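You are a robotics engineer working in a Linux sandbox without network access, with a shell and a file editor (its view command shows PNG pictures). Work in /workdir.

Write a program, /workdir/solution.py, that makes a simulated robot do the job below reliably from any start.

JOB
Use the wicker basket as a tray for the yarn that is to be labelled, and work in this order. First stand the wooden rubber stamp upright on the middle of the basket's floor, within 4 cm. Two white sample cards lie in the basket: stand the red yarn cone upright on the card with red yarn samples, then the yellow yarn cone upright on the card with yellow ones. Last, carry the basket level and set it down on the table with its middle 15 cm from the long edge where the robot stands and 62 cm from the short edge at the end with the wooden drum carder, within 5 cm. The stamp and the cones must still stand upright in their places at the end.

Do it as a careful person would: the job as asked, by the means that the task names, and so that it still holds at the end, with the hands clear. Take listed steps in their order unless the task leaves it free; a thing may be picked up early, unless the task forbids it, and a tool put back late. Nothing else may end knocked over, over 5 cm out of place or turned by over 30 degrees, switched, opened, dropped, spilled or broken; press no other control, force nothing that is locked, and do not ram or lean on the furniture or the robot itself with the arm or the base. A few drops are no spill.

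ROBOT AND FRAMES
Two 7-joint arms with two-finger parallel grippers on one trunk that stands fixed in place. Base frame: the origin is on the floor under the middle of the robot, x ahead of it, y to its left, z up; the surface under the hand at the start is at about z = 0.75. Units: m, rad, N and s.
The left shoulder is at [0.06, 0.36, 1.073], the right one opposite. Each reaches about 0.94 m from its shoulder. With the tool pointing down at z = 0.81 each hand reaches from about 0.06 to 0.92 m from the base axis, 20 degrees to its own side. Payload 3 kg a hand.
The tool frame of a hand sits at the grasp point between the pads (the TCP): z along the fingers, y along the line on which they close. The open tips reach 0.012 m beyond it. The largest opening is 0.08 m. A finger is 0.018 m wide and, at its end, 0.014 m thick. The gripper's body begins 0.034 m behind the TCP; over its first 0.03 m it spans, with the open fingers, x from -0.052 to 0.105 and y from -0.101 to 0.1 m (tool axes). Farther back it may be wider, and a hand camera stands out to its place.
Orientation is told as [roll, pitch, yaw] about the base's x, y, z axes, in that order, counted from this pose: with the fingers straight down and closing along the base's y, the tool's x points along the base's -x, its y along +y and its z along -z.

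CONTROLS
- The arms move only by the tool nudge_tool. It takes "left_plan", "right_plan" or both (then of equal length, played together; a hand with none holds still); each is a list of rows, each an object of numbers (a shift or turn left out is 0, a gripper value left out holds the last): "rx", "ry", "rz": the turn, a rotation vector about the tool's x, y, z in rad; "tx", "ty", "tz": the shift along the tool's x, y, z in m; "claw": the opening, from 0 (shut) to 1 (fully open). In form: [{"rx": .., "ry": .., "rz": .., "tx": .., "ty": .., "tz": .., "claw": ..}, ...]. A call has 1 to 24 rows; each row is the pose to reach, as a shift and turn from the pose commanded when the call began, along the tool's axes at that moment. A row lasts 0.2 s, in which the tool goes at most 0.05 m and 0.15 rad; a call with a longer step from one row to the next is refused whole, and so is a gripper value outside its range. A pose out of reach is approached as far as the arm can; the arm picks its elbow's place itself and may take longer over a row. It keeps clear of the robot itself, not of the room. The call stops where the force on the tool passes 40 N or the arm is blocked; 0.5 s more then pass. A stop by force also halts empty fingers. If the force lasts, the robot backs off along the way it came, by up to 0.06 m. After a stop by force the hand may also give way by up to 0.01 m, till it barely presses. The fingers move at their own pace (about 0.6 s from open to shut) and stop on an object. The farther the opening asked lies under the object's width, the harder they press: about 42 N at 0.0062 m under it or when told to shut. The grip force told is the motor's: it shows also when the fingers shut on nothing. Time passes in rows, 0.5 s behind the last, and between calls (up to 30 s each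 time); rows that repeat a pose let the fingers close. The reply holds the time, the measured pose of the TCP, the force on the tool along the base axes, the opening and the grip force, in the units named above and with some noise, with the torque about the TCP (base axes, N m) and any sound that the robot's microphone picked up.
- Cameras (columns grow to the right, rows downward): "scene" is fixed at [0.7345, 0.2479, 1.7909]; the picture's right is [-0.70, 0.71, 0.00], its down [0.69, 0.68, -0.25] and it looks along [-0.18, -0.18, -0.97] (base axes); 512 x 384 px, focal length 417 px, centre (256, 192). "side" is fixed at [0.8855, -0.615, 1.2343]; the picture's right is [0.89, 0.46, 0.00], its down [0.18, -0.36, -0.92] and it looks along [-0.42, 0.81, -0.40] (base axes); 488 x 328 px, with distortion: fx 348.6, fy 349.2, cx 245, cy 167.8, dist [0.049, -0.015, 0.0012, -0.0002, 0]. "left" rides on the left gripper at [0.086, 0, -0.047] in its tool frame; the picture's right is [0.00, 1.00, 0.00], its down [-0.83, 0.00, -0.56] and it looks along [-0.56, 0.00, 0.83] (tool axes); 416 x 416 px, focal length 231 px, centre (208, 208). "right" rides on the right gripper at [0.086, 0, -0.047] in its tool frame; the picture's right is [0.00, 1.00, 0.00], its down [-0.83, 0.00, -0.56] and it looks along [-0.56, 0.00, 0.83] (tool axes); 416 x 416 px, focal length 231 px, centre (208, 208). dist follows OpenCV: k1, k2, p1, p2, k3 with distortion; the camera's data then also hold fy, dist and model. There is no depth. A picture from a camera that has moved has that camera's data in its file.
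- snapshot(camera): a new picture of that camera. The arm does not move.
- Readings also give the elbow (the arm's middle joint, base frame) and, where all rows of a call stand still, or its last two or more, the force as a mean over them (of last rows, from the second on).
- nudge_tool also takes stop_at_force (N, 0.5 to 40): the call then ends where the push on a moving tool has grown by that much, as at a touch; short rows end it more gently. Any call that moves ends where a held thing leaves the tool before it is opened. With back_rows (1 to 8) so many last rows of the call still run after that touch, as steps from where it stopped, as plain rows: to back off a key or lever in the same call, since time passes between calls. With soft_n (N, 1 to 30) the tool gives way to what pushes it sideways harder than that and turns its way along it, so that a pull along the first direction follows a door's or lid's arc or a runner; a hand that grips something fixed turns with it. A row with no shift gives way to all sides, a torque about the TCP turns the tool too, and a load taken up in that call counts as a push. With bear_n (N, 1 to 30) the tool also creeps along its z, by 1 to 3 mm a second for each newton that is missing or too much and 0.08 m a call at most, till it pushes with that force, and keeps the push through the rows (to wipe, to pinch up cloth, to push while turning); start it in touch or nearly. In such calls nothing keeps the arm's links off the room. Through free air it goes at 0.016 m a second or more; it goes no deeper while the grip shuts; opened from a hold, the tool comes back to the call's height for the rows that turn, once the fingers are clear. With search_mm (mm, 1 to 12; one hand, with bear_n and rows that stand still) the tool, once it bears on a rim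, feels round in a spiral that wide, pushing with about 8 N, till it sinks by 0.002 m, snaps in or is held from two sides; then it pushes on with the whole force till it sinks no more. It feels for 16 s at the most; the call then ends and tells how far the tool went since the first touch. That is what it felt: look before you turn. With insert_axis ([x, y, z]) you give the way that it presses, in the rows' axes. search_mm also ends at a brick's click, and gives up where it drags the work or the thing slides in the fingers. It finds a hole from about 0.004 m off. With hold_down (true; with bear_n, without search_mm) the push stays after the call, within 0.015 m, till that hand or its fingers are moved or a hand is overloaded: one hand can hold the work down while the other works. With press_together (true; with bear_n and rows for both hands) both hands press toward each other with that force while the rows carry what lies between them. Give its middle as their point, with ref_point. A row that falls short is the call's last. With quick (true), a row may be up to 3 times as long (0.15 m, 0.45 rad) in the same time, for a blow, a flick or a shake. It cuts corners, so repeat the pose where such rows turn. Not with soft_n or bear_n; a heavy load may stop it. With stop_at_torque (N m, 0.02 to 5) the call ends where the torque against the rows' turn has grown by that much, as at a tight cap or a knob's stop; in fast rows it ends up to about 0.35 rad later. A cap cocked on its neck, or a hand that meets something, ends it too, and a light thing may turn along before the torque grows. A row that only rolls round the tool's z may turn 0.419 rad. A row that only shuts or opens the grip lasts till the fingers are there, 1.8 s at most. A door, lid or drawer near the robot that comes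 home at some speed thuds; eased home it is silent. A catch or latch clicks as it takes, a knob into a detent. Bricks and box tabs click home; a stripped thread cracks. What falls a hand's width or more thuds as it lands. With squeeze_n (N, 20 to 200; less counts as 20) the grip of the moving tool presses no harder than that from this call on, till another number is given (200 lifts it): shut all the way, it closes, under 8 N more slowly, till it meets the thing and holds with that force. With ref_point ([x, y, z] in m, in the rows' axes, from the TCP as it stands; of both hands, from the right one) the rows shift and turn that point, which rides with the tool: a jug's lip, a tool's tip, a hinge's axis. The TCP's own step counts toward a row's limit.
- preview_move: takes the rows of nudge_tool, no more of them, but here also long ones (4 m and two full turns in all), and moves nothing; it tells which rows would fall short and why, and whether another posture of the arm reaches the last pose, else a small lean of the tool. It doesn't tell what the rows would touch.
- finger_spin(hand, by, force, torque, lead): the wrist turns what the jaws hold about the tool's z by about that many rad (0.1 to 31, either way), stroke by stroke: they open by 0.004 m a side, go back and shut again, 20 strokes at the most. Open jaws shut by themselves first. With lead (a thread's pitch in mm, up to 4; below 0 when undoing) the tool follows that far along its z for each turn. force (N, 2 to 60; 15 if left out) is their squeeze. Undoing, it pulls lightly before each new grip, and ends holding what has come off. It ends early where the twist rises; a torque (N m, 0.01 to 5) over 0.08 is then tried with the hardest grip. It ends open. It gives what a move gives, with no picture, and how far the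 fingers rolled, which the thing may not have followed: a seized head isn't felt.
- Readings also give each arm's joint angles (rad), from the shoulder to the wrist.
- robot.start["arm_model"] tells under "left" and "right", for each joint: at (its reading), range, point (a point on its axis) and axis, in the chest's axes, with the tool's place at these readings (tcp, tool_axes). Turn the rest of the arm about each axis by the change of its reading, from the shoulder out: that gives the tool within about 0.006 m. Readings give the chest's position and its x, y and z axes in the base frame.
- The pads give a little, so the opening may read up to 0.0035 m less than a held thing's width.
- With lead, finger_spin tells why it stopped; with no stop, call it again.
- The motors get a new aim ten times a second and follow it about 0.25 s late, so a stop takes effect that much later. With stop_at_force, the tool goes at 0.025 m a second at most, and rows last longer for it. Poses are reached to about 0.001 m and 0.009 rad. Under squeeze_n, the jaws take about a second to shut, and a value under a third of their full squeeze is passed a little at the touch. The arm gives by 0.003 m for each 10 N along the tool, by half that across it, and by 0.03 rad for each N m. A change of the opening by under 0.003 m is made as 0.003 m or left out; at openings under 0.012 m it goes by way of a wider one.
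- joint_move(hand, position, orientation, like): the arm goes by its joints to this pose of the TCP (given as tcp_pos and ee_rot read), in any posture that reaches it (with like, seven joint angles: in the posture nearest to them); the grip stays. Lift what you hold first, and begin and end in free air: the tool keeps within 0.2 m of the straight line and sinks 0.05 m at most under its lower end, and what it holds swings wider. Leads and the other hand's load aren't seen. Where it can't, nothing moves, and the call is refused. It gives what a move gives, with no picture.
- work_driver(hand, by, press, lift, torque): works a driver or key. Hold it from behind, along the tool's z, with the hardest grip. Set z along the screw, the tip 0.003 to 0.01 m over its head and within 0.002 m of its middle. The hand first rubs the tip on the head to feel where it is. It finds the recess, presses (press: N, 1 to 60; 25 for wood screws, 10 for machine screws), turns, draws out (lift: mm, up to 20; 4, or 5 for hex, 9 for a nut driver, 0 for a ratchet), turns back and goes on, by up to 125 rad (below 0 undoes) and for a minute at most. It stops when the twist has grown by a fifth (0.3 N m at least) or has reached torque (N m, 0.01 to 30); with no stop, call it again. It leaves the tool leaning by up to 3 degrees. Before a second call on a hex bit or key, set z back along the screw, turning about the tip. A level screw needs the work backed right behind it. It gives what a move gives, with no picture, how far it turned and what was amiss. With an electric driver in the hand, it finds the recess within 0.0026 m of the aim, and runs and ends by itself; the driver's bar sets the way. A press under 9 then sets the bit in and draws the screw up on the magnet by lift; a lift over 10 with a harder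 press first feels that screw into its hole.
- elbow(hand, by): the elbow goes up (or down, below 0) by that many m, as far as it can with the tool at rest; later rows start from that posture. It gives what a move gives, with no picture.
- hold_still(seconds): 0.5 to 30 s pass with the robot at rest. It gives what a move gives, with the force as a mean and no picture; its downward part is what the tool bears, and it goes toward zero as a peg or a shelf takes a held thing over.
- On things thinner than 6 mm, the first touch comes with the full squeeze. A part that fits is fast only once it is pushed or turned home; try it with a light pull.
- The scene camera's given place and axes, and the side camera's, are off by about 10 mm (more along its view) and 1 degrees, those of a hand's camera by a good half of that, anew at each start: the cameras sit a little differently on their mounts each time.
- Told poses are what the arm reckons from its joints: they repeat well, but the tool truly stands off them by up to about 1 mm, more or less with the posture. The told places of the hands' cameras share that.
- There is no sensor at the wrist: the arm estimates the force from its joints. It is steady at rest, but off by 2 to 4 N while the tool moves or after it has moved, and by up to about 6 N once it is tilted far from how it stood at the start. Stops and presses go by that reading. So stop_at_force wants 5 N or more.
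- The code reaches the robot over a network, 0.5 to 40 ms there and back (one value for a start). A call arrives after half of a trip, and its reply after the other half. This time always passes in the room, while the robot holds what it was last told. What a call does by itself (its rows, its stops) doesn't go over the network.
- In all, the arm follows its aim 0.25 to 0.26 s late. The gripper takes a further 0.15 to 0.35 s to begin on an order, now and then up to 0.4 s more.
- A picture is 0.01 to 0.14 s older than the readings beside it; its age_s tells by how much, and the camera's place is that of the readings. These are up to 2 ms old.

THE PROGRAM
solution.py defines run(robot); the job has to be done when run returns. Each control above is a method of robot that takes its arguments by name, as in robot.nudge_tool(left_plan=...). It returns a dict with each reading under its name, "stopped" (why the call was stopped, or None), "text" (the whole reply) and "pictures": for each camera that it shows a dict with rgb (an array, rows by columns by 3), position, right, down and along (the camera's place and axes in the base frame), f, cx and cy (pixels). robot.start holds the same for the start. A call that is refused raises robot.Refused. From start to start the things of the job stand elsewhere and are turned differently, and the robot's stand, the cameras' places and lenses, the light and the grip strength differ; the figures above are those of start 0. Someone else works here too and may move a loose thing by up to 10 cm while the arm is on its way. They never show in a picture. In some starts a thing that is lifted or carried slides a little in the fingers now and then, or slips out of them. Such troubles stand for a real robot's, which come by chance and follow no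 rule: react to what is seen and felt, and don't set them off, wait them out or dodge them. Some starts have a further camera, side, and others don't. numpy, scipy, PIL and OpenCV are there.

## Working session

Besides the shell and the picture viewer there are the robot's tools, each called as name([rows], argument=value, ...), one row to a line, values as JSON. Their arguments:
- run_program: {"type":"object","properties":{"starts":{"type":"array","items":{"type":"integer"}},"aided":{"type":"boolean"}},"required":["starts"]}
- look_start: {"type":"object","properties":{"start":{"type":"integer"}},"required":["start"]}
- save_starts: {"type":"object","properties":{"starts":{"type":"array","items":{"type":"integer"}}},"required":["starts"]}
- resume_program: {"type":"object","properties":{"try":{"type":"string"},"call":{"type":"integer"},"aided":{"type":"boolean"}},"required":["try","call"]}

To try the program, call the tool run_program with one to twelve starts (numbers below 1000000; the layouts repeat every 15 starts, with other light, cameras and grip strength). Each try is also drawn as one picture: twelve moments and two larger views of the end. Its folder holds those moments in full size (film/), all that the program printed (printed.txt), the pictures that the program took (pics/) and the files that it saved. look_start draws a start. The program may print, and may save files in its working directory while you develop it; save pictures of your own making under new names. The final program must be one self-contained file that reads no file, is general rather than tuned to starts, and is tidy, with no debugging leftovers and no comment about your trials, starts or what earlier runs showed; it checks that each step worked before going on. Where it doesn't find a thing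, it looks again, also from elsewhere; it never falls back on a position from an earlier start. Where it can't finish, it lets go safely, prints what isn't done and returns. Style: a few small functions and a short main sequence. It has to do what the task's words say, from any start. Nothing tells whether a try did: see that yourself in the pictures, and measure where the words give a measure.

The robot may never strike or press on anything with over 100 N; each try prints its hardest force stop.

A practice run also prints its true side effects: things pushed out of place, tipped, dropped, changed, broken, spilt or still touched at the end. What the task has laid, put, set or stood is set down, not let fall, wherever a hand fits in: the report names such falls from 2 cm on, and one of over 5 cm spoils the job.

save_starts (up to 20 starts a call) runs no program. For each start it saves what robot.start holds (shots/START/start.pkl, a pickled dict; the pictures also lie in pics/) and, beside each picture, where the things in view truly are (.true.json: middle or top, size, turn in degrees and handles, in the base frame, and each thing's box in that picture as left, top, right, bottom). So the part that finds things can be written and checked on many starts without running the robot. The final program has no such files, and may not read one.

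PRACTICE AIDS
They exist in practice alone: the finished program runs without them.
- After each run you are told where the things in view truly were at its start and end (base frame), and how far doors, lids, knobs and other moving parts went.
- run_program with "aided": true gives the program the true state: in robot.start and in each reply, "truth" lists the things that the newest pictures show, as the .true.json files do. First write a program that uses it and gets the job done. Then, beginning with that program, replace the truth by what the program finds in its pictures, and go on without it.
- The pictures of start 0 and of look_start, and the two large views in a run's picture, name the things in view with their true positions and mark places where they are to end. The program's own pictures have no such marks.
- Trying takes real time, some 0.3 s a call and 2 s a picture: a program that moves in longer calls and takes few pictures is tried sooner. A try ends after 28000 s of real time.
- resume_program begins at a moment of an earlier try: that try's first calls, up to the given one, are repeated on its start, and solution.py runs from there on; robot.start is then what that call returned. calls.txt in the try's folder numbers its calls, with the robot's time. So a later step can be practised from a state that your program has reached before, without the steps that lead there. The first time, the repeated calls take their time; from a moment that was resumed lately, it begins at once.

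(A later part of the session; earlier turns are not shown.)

View /workdir/v/scene_a.png

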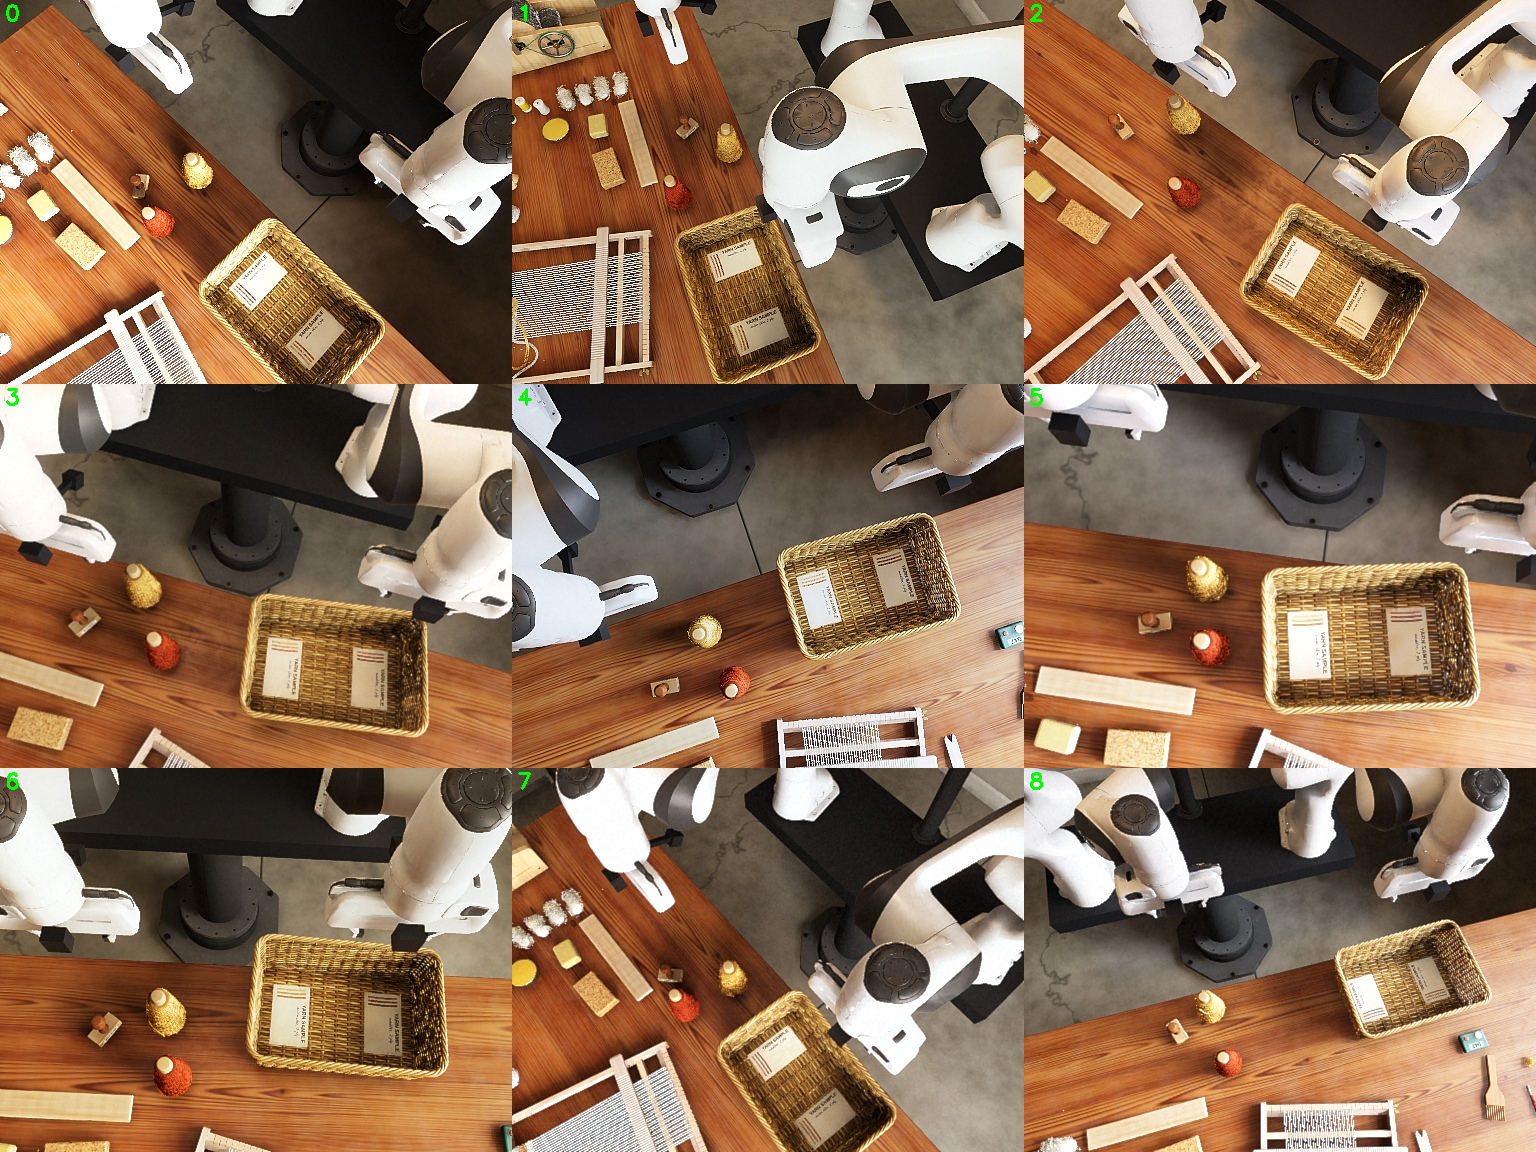

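View /workdir/v/left_a.png

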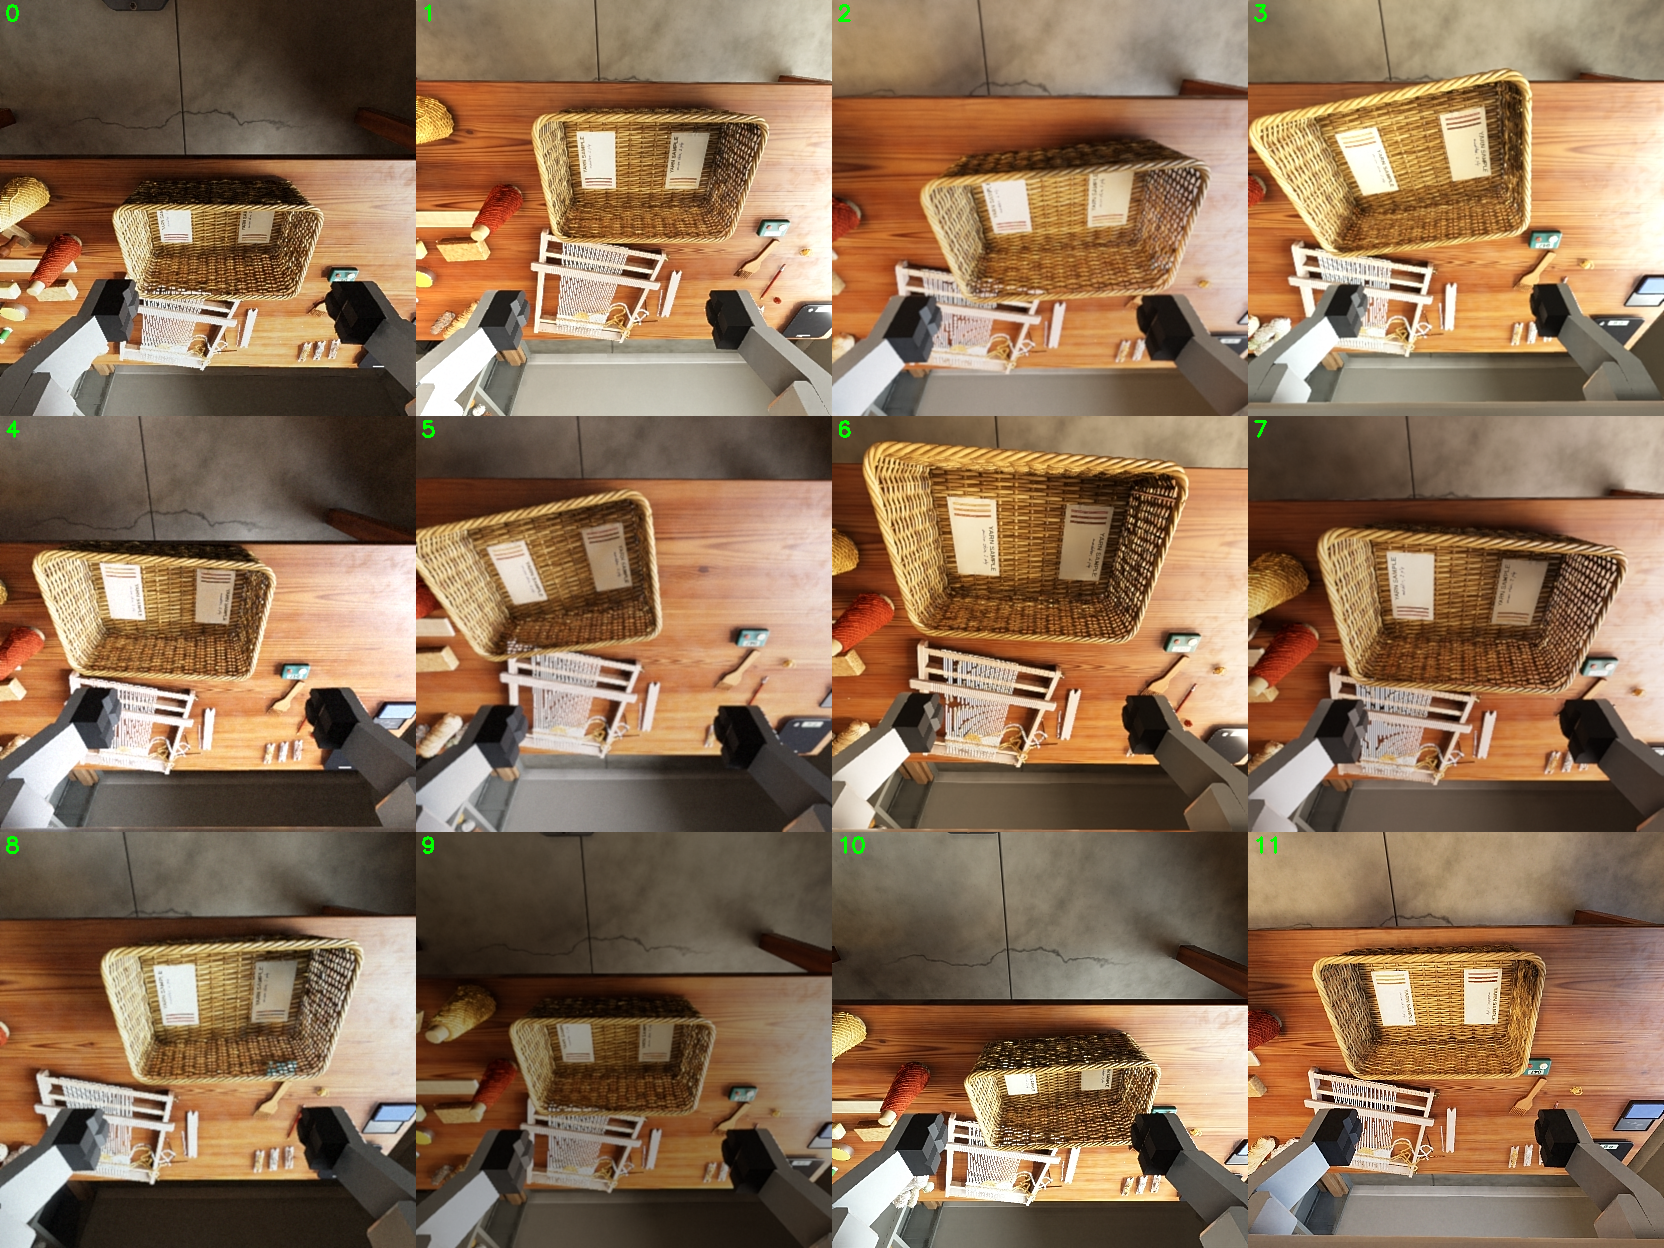

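View /workdir/v/right_a.png

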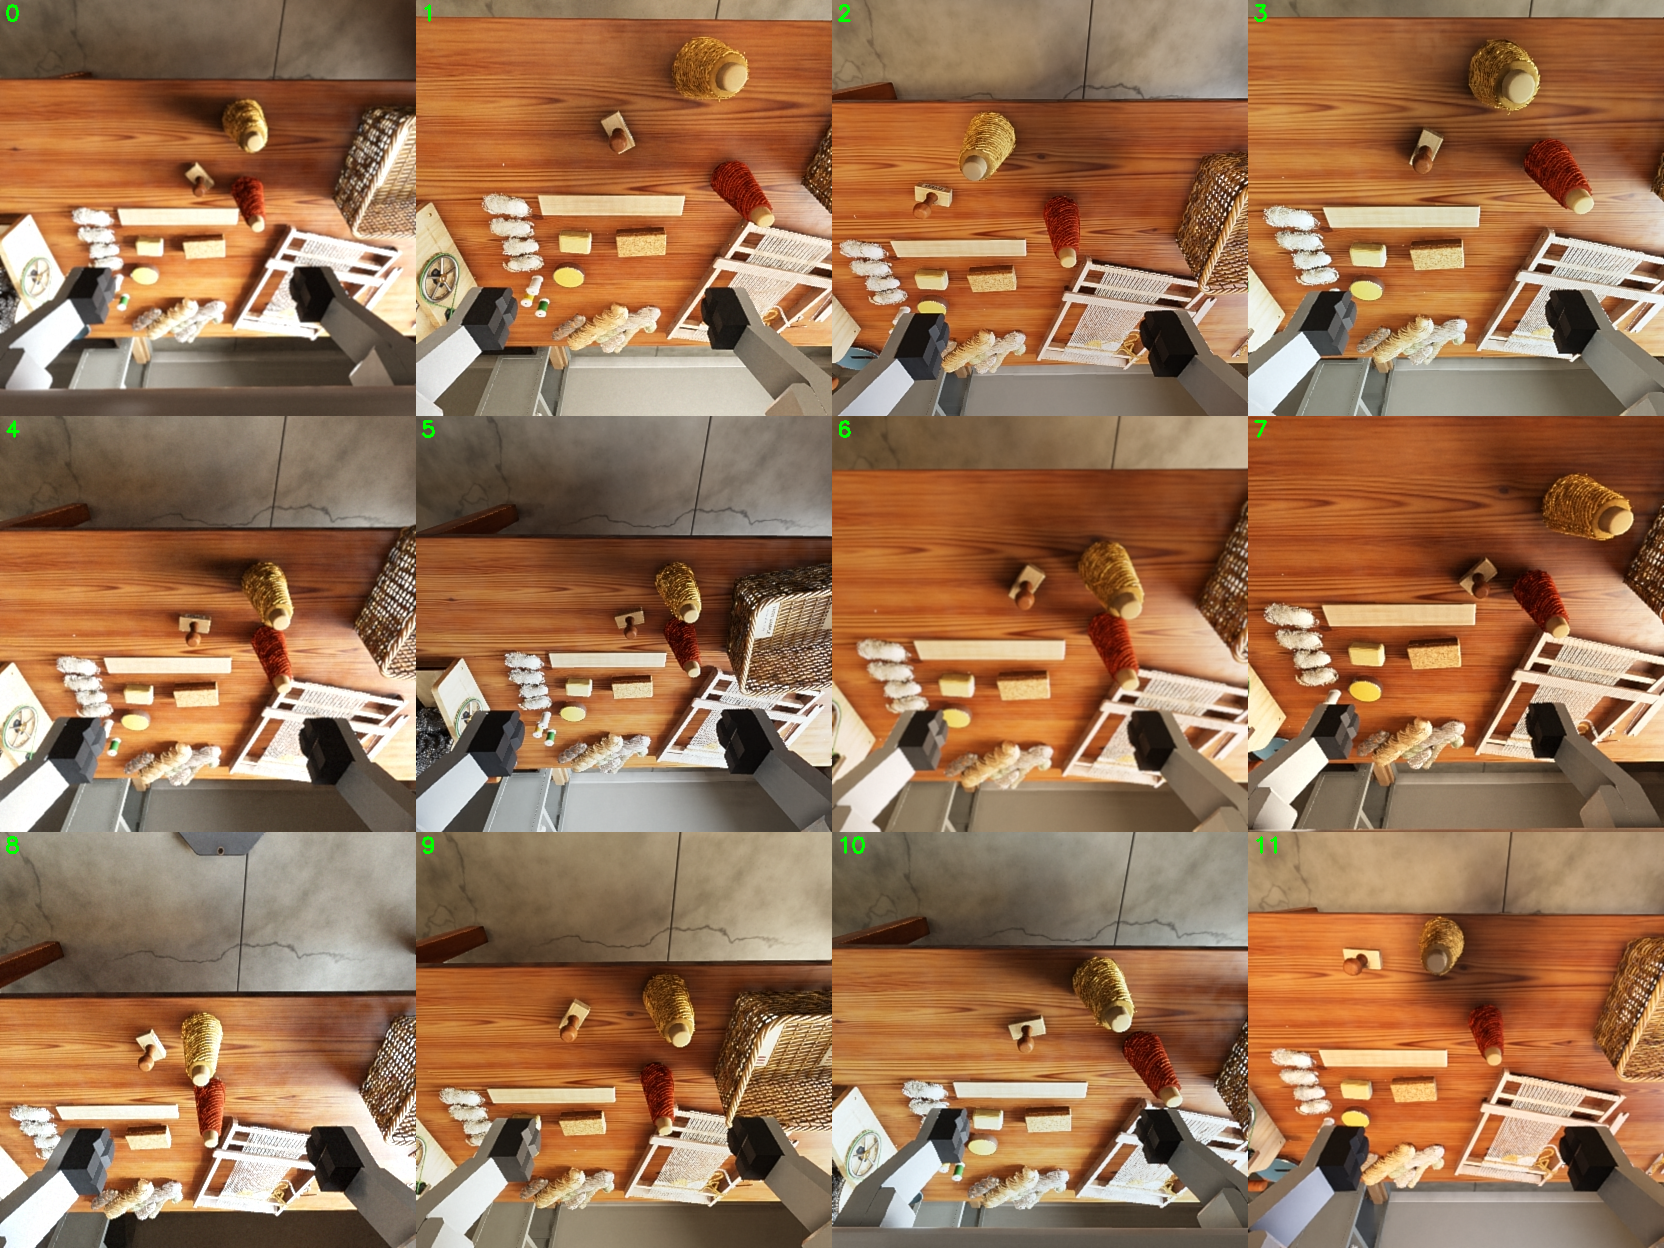

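View /workdir/v/side_a.png

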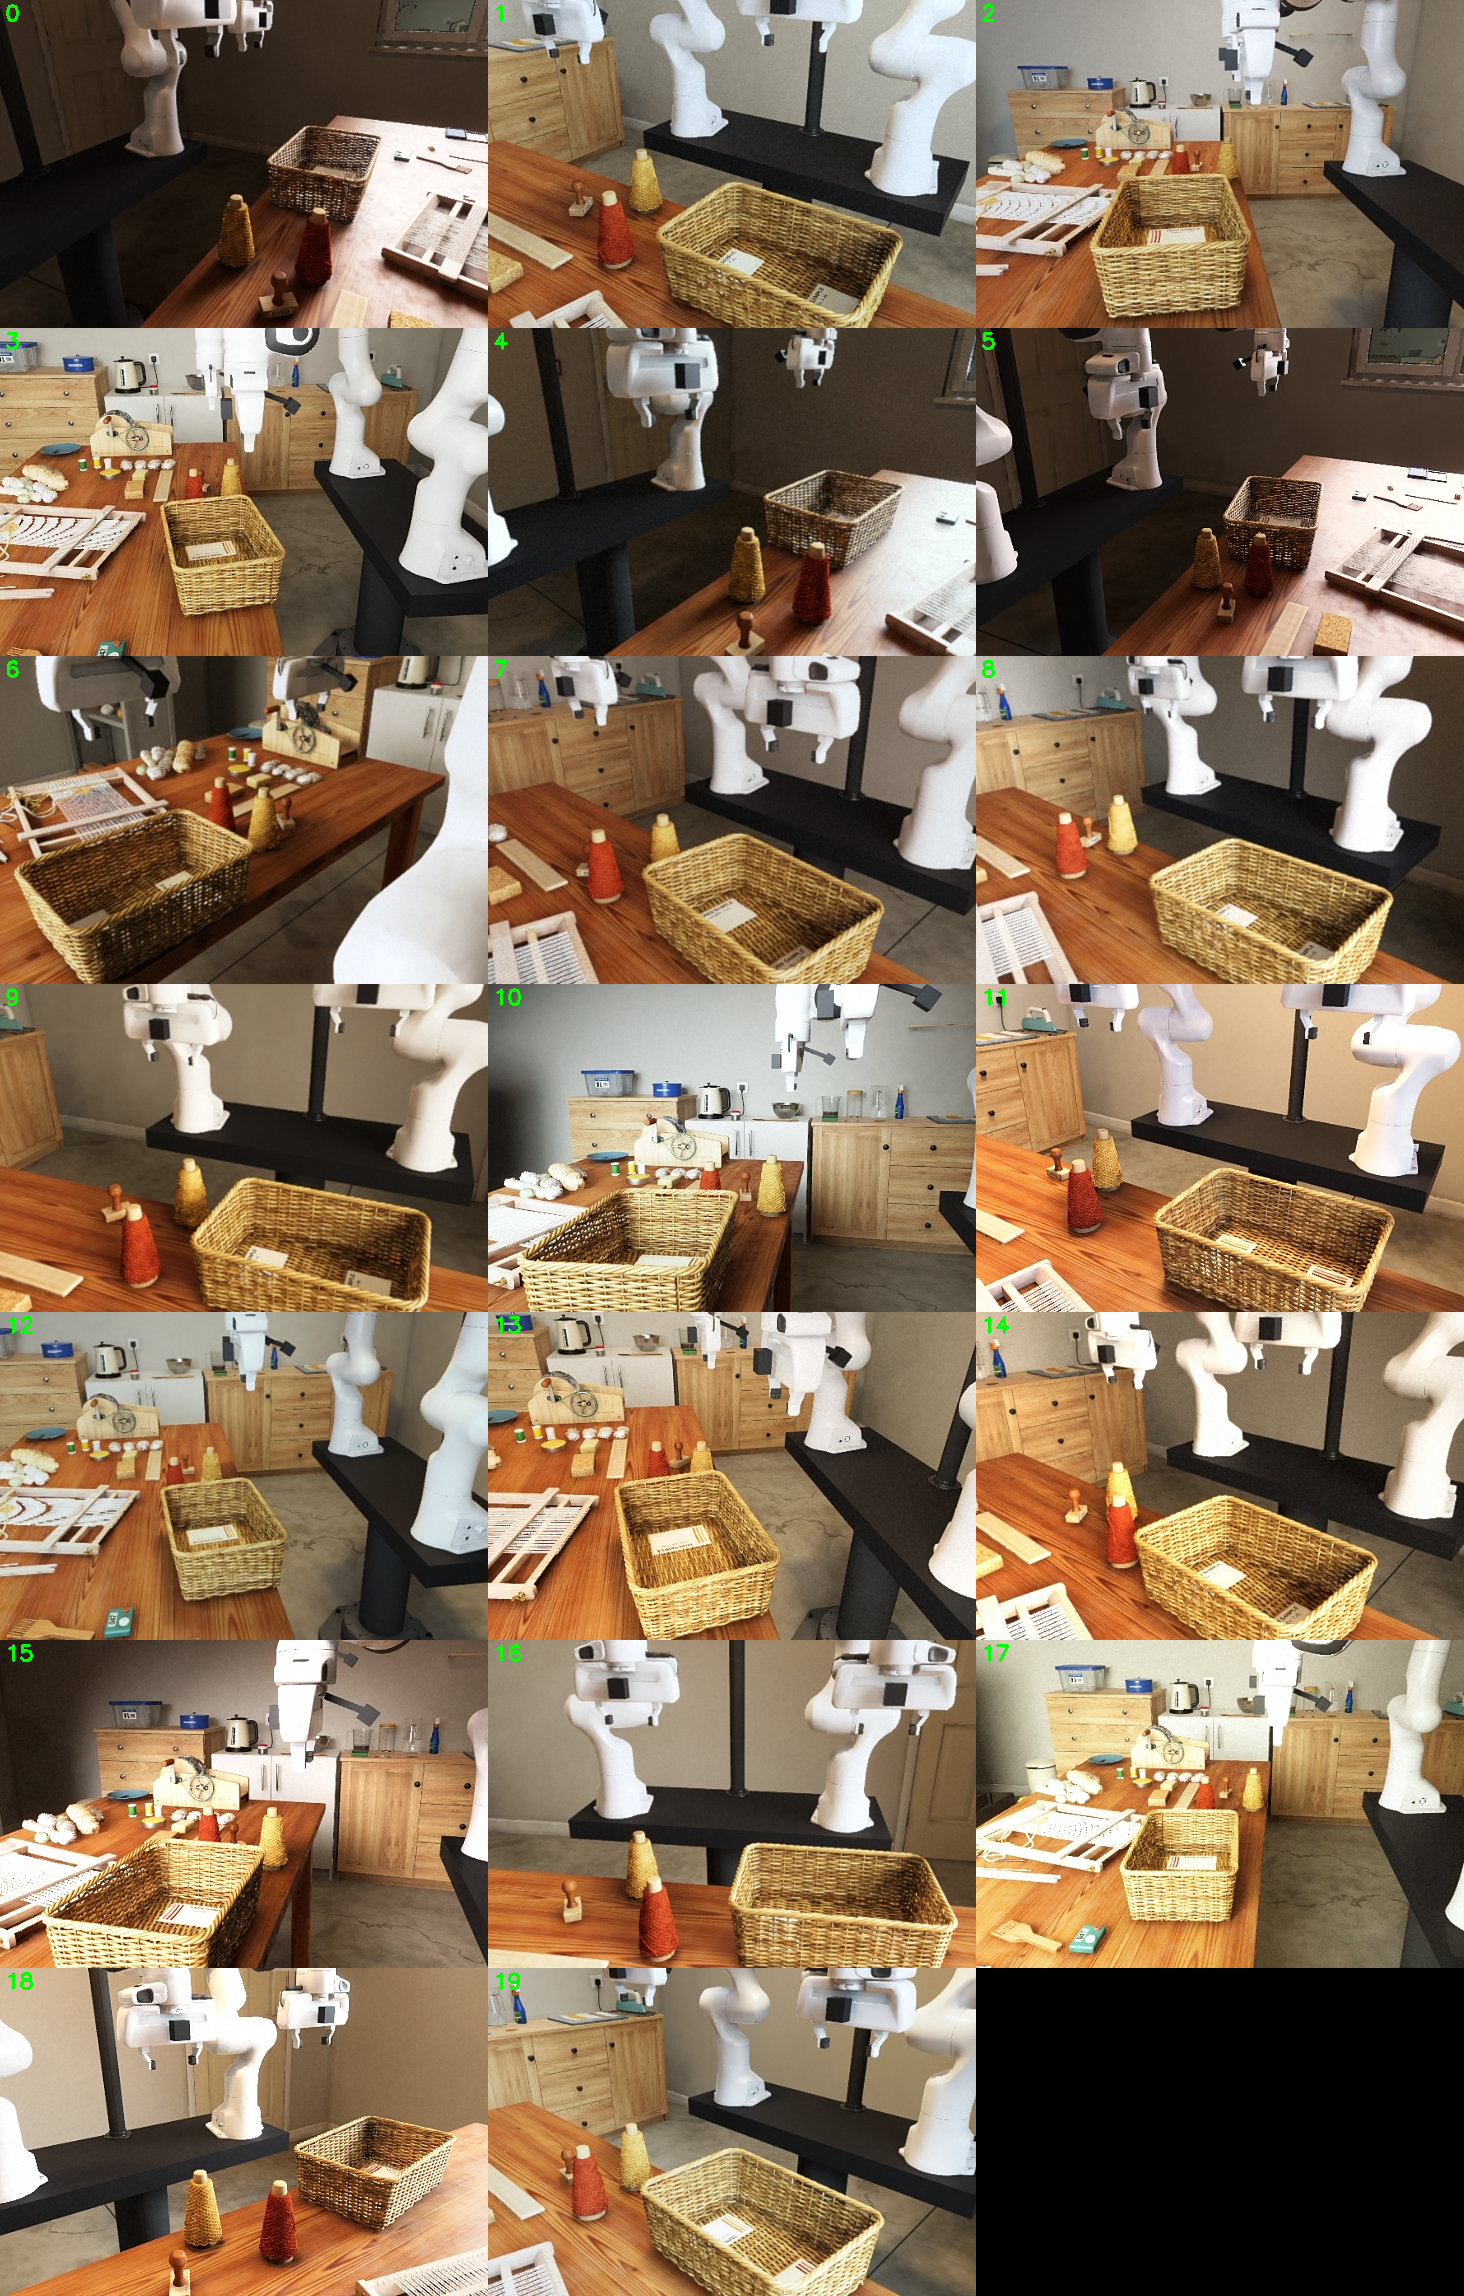

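look_start(start=13)

```text
clock: 0.0
left_tcp_pos: [0.4463, 0.2539, 1.0974]
left_ee_rot: [0.0, 0.0, 0.0]
left_contact_force: [0.0, 0.0, 0.0]
left_moment: [0.0, 0.0, 0.0]
left_opening: 0.0799
left_grasp_force: 0.1
left_joint angles: [0.105, -0.478, 0.147, 2.48, 0.073, 1.136, 0.206]
left_elbow: [-0.0139, 0.3561, 1.391]
right_tcp_pos: [0.5109, -0.1897, 1.0826]
right_ee_rot: [0.0, 0.002, 0.0]
right_contact_force: [0.0, 0.0, 0.0]
right_moment: [0.0, 0.0, 0.0]
right_opening: 0.0799
right_grasp_force: 0.0
right_joint angles: [0.244, -0.204, 0.112, 2.267, 0.026, 1.079, 0.34]
right_elbow: [0.0739, -0.3471, 1.399]
chest position: [-0.0001, 0.0001, 1.0729]
chest axes: [[1.0, -0.0002, 0.0], [0.0002, 1.0, 0.0], [0.0, 0.0, 1.0]]
pictures: runs/002_start13/pics/000_scene.png, runs/002_start13/pics/000_right.png, runs/002_start13/pics/000_left.png, runs/002_start13/pics/000_side.png
```

View /workdir/runs/002_start13/pics/000_right.png

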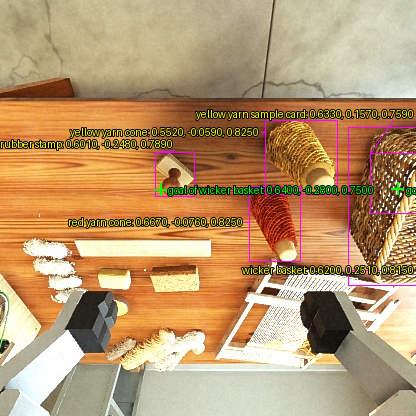

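```bash
cd /workdir; python3 -c "
import pickle,cv2,numpy as np
s=pickle.load(open('shots/1/start.pkl','rb'))
a=s['pictures']['side']['rgb'][120:300,50:230,::-1]
s=pickle.load(open('shots/16/start.pkl','rb'))
b=s['pictures']['side']['rgb'][148:328,40:220,::-1]
s=pickle.load(open('shots/18/start.pkl','rb'))
c=s['pictures']['side']['rgb'][148:328,140:320,::-1]
cv2.imwrite('v/a.png',cv2.resize(np.hstack([a,b,c]),None,fx=3,fy=3,interpolation=cv2.INTER_CUBIC))
"
```

```text
(no output)
```

View /workdir/v/a.png

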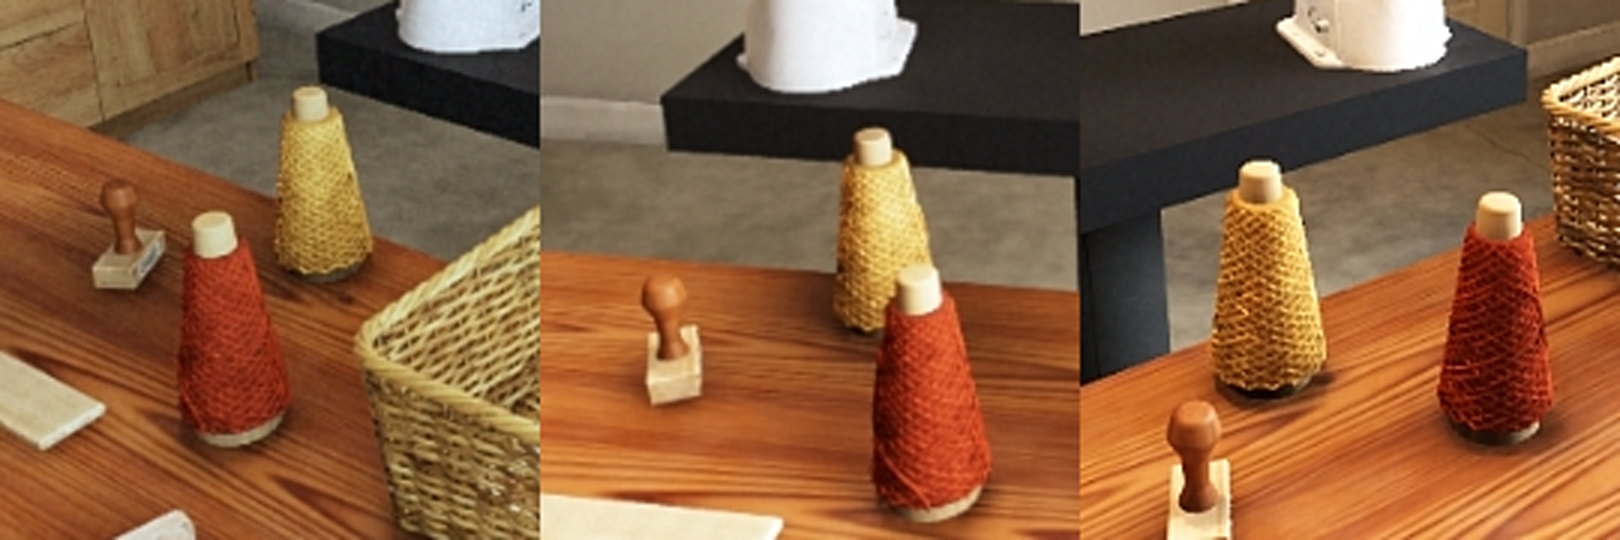

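```bash
cd /workdir; cat > lib0.py <<'E'
import numpy as np, cv2, pickle, time
from scipy.spatial.transform import Rotation as Rot
DOWN = np.diag([-1.0, 1.0, -1.0])
def facing(yaw, lean=0.0, roll=0.0):
    return Rot.from_euler('ZYX', [yaw, -lean, roll]).as_matrix() @ DOWN
class R:
    def __init__(s, robot):
        s.robot = robot; s.now = robot.start; s.log=[]
    def pose(s, h):
        return np.array(s.now[h+'_tcp_pos']), Rot.from_euler('xyz', s.now[h+'_ee_rot']).as_matrix() @ DOWN
    def move(s, goals, claw=None, step=0.045, turn=0.13, hold=0, **kw):
        n=1; d={}
        for h,(p,r) in goals.items():
            p0,r0=s.pose(h)
            t=r0.T@(np.array(p)-p0); w=Rot.from_matrix(r0.T@(r0 if r is None else r)).as_rotvec()
            d[h]=(t,w); n=max(n,int(np.ceil(max(np.linalg.norm(t)/step,np.linalg.norm(w)/turn))))
        m=min(n,24-hold); plans={}
        for h,(t,w) in d.items():
            rows=[]
            for k in list(range(1,m+1))+[m]*hold:
                row=dict(zip(('tx','ty','tz','rx','ry','rz'),map(float,np.r_[t,w]*k/n)))
                if claw is not None: row['claw']=claw
                rows.append(row)
            plans[h+'_plan']=rows
        t0=time.time()
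        s.now=s.robot.nudge_tool(**plans,**kw)
        print('move',round(time.time()-t0,1),s.now['clock'],s.now['stopped'],list(s.now.get('pictures',{})),[(h,s.now[h+'_tcp_pos'],s.now[h+'_ee_rot'],s.now[h+'_contact_force'],s.now[h+'_opening']) for h in goals])
        s.log.append(s.now)
        if m<n and not s.now['stopped']: return s.move(goals,claw,step,turn,hold,**kw)
        return s.now
    def snap(s,cam):
        r=s.robot.snapshot(camera=cam); s.log.append(r); return r
    def save(s):
        pickle.dump([s.robot.start]+s.log,open('log.pkl','wb'))
    def truth(s):
        th={}
        for r in [s.robot.start]+s.log:
            for t in r.get('truth',[]): th[t['name']]=t
        return th
E
cat lib0.py > solution.py; cat >> solution.py <<'E'
def run(robot):
    r=R(robot)
    print(type(robot.start['truth']), robot.start['truth'])
    T=r.truth()
    b=np.array(T['wicker basket']['centre']); st=np.array(T['rubber stamp']['centre'])
    r.move({'right':([0.55,-0.6,1.2],facing(-0.5,-0.2)),'left':([b[0],b[1],1.17],facing(0,-0.35))})
    print(r.now['text']); print(r.now.keys())
    x=r.snap('right'); print(x['text'], x.keys())
    r.move({'right':([st[0],st[1],1.1],facing(0,-0.3))})
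    r.move({'right':([st[0],st[1],0.95],facing(0,0))})
    r.move({'right':([st[0],st[1],0.88],facing(0,0))})
    r.move({'right':([st[0],st[1],0.815],facing(0,0))},stop_at_force=10)
    r.move({'right':([st[0],st[1],0.815],facing(0,0))},claw=0,squeeze_n=40)
    print(r.now['text'])
    r.move({'right':([st[0],st[1],0.95],facing(0,0))})
    print(r.now['text']); print(r.now['truth'])
    r.move({'right':([st[0],st[1],0.83],facing(0,0))})
    r.move({'right':([st[0],st[1],0.80],facing(0,0))},stop_at_force=6)
    print(r.now['text']); print(r.now['truth'])
    r.move({'right':r.pose('right')},claw=1)
    r.move({'right':([st[0],st[1],1.0],facing(0,0))})
    print(robot.preview_move(right_plan=[{'tx':-0.3,'ty':0.2}]))
    r.save()
E
```

```text
(no output)
```

run_program(starts=[1], aided=true)

```text
start 1: the program ran to its end; ended at 18 s after 13 calls; force stops 0; side effects: none; picture: runs/003_start1/film.png
truly, at the start (base frame, m): rubber stamp middle [0.642, -0.22, 0.789], turned -152.0 degrees; wicker basket middle [0.64, 0.3, 0.815], turned -90.0 degrees; red yarn cone middle [0.726, -0.009, 0.825], turned -116.0 degrees; red yarn sample card middle [0.64, 0.205, 0.759], turned 180.0 degrees; yellow yarn cone middle [0.549, -0.102, 0.825], turned 70.0 degrees; yellow yarn sample card middle [0.64, 0.395, 0.759], turned 180.0 degrees; pine table front strip top [0.62, 0.15, 0.75], turned -90.0 degrees; wide shed stick middle [0.795, -0.235, 0.754], turned -90.0 degrees; sanding block middle [0.89, -0.17, 0.765], turned -86.0 degrees
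truly, at the end (base frame, m): rubber stamp middle [0.641, -0.22, 0.789], turned -153.0 degrees; wicker basket middle [0.64, 0.3, 0.815], turned -90.0 degrees; red yarn cone middle [0.726, -0.009, 0.825], turned -116.0 degrees; red yarn sample card middle [0.64, 0.205, 0.759], turned 180.0 degrees; yellow yarn cone middle [0.549, -0.102, 0.825], turned 70.0 degrees; yellow yarn sample card middle [0.64, 0.395, 0.759], turned 180.0 degrees; pine table front strip top [0.62, 0.15, 0.75], turned -90.0 degrees; wide shed stick middle [0.795, -0.235, 0.754], turned -90.0 degrees; sanding block middle [0.89, -0.17, 0.765], turned -86.0 degrees; waxing sponge middle [0.89, -0.32, 0.764]; roll of raw wool middle [0.795, -0.45, 0.76], turned -98.0 degrees; roll of raw wool middle [0.852, -0.458, 0.76], turned -92.0 degrees; roll of raw wool middle [0.909, -0.45, 0.76], turned -86.0 degrees
0.0, 'tilt': 0, 'foot_top_z': [0.75, 0.771]}]
move 1.7 16.4 None [] [('right', [0.6421, -0.2204, 0.8156], [0.0, 0.002, -0.002], [-0.2, 1.0, 1.1], 0.0799)]
move 2.6 17.9 None [] [('right', [0.6407, -0.2198, 1.0001], [0.0, 0.002, -0.002], [-0.6, 0.4, -1.8], 0.0799)]
{'stopped': None, 'text': 'right hand would fall short: row 1 (row 1: the arm is stretched; short by 0.154 m and 0.0 rad; no clear posture reaches the last pose from here)', 'right hand would fall short': 'row 1 (row 1: the arm is stretched; short by 0.154 m and 0.0 rad; no clear posture reaches the last pose from here)', 'truth': [{'name': 'rubber stamp', 'centre': [0.641, -0.22, 0.789], 'size': [0.062, 0.032, 0.078], 'yaw': -153.0, 'tilt': 0, 'foot_top_z': [0.75, 0.828]}, {'name': 'wicker basket', 'centre': [0.64, 0.3, 0.815], 'size': [0.36, 0.25, 0.13], 'yaw': -90.0, 'tilt': 0, 'foot_top_z': [0.75, 0.88]}, {'name': 'red yarn cone',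 'centre': [0.726, -0.009, 0.825], 'size': [0.069, 0.069, 0.15], 'yaw': -116.0, 'tilt': 0, 'foot_top_z': [0.75, 0.9]}, {'name': 'red yarn sample card', 'centre': [0.64, 0.205, 0.759], 'size': [0.127, 0.076, 0.002], 'yaw': 180.0, 'tilt': 0, 'foot_top_z': [0.758, 0.76]}, {'name': 'yellow yarn cone', 'centre': [0.549, -0.102, 0.825], 'size': [0.073, 0.073, 0.15], 'yaw': 70.0, 'tilt': 0, 'foot_top_z': [0.75, 0.9]}, {'name': 'yellow yarn sample card', 'centre': [0.64, 0.395, 0.759], 'size': [0.127, 0.076, 0.002], 'yaw': 180.0, 'tilt': 0, 'foot_top_z': [0.758, 0.76]}, {'name': 'pine table front strip', 'top': [0.62, 0.15, 0.75], 'size': [1.2, 0.22], 'yaw': -90.0}, {'name': 'wide shed stick', 'centre': [0.795, -0.235, 0.754], 'size': [0.3, 0.05, 0.008], 'yaw': -90.0, 'tilt': 0, 'foot_top_z': [0.75, 0.758]}, {'name': 'sanding block', 'centre': [0.89, -0.17, 0.765], 'size': [0.11, 0.062, 0.03], 'yaw': -86.0, 'tilt': 0, 'foot_top_z': [0.75, 0.78]}, {'name': 'waxing sponge', 'centre': [0.89, -0.32, 0.764], 'corners': [[0.916, -0.29, 0.766], [0.871, -0.285, 0.766], [0.864, -0.35, 0.766], [0.909, -0.355, 0.766]], 'top_z': 0.778}, {'name': 'roll of raw wool', 'centre': [0.795, -0.45, 0.76], 'size': [0.085, 0.043, 0.021], 'yaw': -98.0, 'tilt': 0, 'foot_top_z': [0.75, 0.771]}, {'name': 'roll of raw wool', 'centre': [0.852, -0.458, 0.76], 'size': [0.087, 0.042, 0.021], 'yaw': -92.0, 'tilt': 0, 'foot_top_z': [0.75, 0.771]}, {'name': 'roll of raw wool', 'centre': [0.909, -0.45, 0.76], 'size': [0.086, 0.04, 0.021], 'yaw': -86.0, 'tilt': 0, 'foot_top_z': [0.75, 0.771]}], 'pictures': {}}
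```

```bash
cd /workdir; ls -R runs/003_start1; cut -c1-420 runs/003_start1/printed.txt | grep -v "elbow\|chest\|^left_" ; cat runs/003_start1/calls.txt | cut -c1-200
```

```text
runs/003_start1:
calls.txt
film
film.png
log.pkl
pics
printed.txt
solution.py

runs/003_start1/film:
00_0s.png
01_0s.png
02_6s.png
03_6s.png
04_6s.png
05_11s.png
06_11s.png
07_16s.png
08_16s.png
09_16s.png
10_18s.png
11_18s.png

runs/003_start1/pics:
000_left.json
000_left.png
000_right.json
000_right.png
000_scene.json
000_scene.png
000_side.json
000_side.png
002_right.json
002_right.png
<class 'list'> [{'name': 'rubber stamp', 'centre': [0.642, -0.22, 0.789], 'size': [0.062, 0.032, 0.078], 'yaw': -152.0, 'tilt': 0, 'foot_top_z': [0.75, 0.828]}, {'name': 'wicker basket', 'centre': [0.64, 0.3, 0.815], 'size': [0.36, 0.25, 0.13], 'yaw': -90.0, 'tilt': 0, 'foot_top_z': [0.75, 0.88]}, {'name': 'red yarn cone', 'centre': [0.726, -0.009, 0.825], 'size': [0.069, 0.069, 0.15], 'yaw': -116.0, 'tilt': 0, 'foot
move 3.5 2.4 None [] [('right', [0.5504, -0.6, 1.2004], [0.005, 0.199, -0.503], [0.7, 2.4, -0.8], 0.0799), ('left', [0.6392, 0.2999, 1.1699], [0.0, 0.353, 0.0], [-2.9, 0.3, -0.4], 0.0799)]
clock: 2.4
right_tcp_pos: [0.5504, -0.6, 1.2004]
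right_ee_rot: [0.005, 0.199, -0.503]
right_contact_force: [0.7, 2.4, -0.8]
right_moment: [-0.16, 0.13, -0.02]
right_opening: 0.0799
right_grasp_force: 0.0
right_joint angles: [-0.197, 0.093, -0.279, 1.592, 0.037, 1.662, 0.024]
left joints allow a turn about the tool's z of: [3.84, -1.92]
right joints allow a turn about the tool's z of: [1.92, -3.665]
taken dict_keys(['stopped', 'text', 'taken', 'truth', 'pictures'])
move 4.2 4.7 None [] [('right', [0.6395, -0.2197, 1.0979], [-0.007, 0.305, 0.004], [0.5, -1.0, -2.1], 0.0799)]
move 1.4 6.1 None [] [('right', [0.6424, -0.2194, 0.9505], [0.002, 0.002, -0.002], [-0.1, 0.7, 0.0], 0.0799)]
move 1.9 7.0 None [] [('right', [0.6418, -0.2205, 0.8798], [0.0, 0.002, -0.002], [0.3, 3.0, 0.3], 0.0799)]
move 4.0 10.1 None [] [('right', [0.6425, -0.2192, 0.8146], [0.0, 0.002, -0.002], [1.2, 0.3, 0.4], 0.0799)]
move 1.5 11.4 None [] [('right', [0.642, -0.2205, 0.8156], [-0.002, -0.007, 0.007], [-0.2, 1.3, 0.1], 0.0272)]
clock: 11.4
right_tcp_pos: [0.642, -0.2205, 0.8156]
right_ee_rot: [-0.002, -0.007, 0.007]
right_contact_force: [-0.2, 1.3, 0.1]
right_moment: [-0.07, 0.13, 0.12]
right_opening: 0.0272
right_grasp_force: 40.4
right_joint angles: [0.197, 0.541, 0.038, 2.033, -0.042, 0.562, 0.258]
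right joints allow a turn about the tool's z of: [2.443, -4.538]
move 2.3 12.5 None [] [('right', [0.6421, -0.2203, 0.9496], [0.002, -0.002, -0.002], [0.9, -1.0, -1.6], 0.0272)]
clock: 12.5
right_tcp_pos: [0.6421, -0.2203, 0.9496]
right_ee_rot: [0.002, -0.002, -0.002]
right_contact_force: [0.9, -1.0, -1.6]
right_moment: [0.11, 0.25, -0.03]
right_opening: 0.0272
right_grasp_force: 40.5
right_joint angles: [0.188, 0.29, 0.051, 2.012, -0.019, 0.838, 0.25]
right joints allow a turn about the tool's z of: [1.92, -4.538]
[{'name': 'rubber stamp', 'centre': [0.642, -0.22, 0.923], 'size': [0.062, 0.032, 0.078], 'yaw': -153.0, 'tilt': 1, 'foot_top_z': [0.884, 0.962]}, {'name': 'wicker basket', 'centre': [0.64, 0.3, 0.815], 'size': [0.36, 0.25, 0.13], 'yaw': -90.0, 'tilt': 0, 'foot_top_z': [0.75, 0.88]}, {'name': 'red yarn cone', 'centre': [0.726, -0.009, 0.825], 'size': [0.069, 0.069, 0.15], 'yaw': -116.0, 'tilt': 0, 'foot_top_z': [0.75
move 1.7 13.6 None [] [('right', [0.6421, -0.2202, 0.8299], [0.0, 0.003, -0.002], [-0.3, -0.1, 0.1], 0.0272)]
move 2.2 15.1 stopped in row 1 (right hand): the force on the tool changed by as much as was asked; the commanded pose now lies on the row's line, as far along as the tool got [] [('right', [0.6422, -0.2204, 0.8157], [0.0, 0.003, -0.002], [-0.4, 0.7, 1.6], 0.0272)]
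clock: 15.1
right_tcp_pos: [0.6422, -0.2204, 0.8157]
right_ee_rot: [0.0, 0.003, -0.002]
right_contact_force: [-0.4, 0.7, 1.6]
right_moment: [-0.03, -0.06, -0.02]
right_opening: 0.0272
right_grasp_force: 40.0
right_joint angles: [0.195, 0.543, 0.04, 2.026, -0.037, 0.576, 0.26]
right joints allow a turn about the tool's z of: [2.443, -4.538]
stopped in row 1 (right hand): the force on the tool changed by as much as was asked; the commanded pose now lies on the row's line, as far along as the tool got
[{'name': 'rubber stamp', 'centre': [0.642, -0.22, 0.789], 'size': [0.062, 0.032, 0.078], 'yaw': -153.0, 'tilt': 1, 'foot_top_z': [0.75, 0.829]}, {'name': 'wicker basket', 'centre': [0.64, 0.3, 0.815], 'size': [0.36, 0.25, 0.13], 'yaw': -90.0, 'tilt': 0, 'foot_top_z': [0.75, 0.88]}, {'name': 'red yarn cone', 'centre': [0.726, -0.009, 0.825], 'size': [0.069, 0.069, 0.15], 'yaw': -116.0, 'tilt': 0, 'foot_top_z': [0.75,
move 1.7 16.4 None [] [('right', [0.6421, -0.2204, 0.8156], [0.0, 0.002, -0.002], [-0.2, 1.0, 1.1], 0.0799)]
move 2.6 17.9 None [] [('right', [0.6407, -0.2198, 1.0001], [0.0, 0.002, -0.002], [-0.6, 0.4, -1.8], 0.0799)]
{'stopped': None, 'text': 'right hand would fall short: row 1 (row 1: the arm is stretched; short by 0.154 m and 0.0 rad; no clear posture reaches the last pose from here)', 'right hand would fall short': 'row 1 (row 1: the arm is stretched; short by 0.154 m and 0.0 rad; no clear posture reaches the last pose from here)', 'truth': [{'name': 'rubber stamp', 'centre': [0.641, -0.22, 0.789], 'size': [0.062, 0.032, 0.078
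1 2.4 s nudge_tool
2 2.4 s snapshot
3 4.7 s nudge_tool
4 6.1 s nudge_tool
5 7.0 s nudge_tool
6 10.1 s nudge_tool
7 11.4 s nudge_tool
8 12.5 s nudge_tool
9 13.6 s nudge_tool
10 15.1 s nudge_tool
11 16.4 s nudge_tool
12 17.9 s nudge_tool
13 17.9 s preview_move
```

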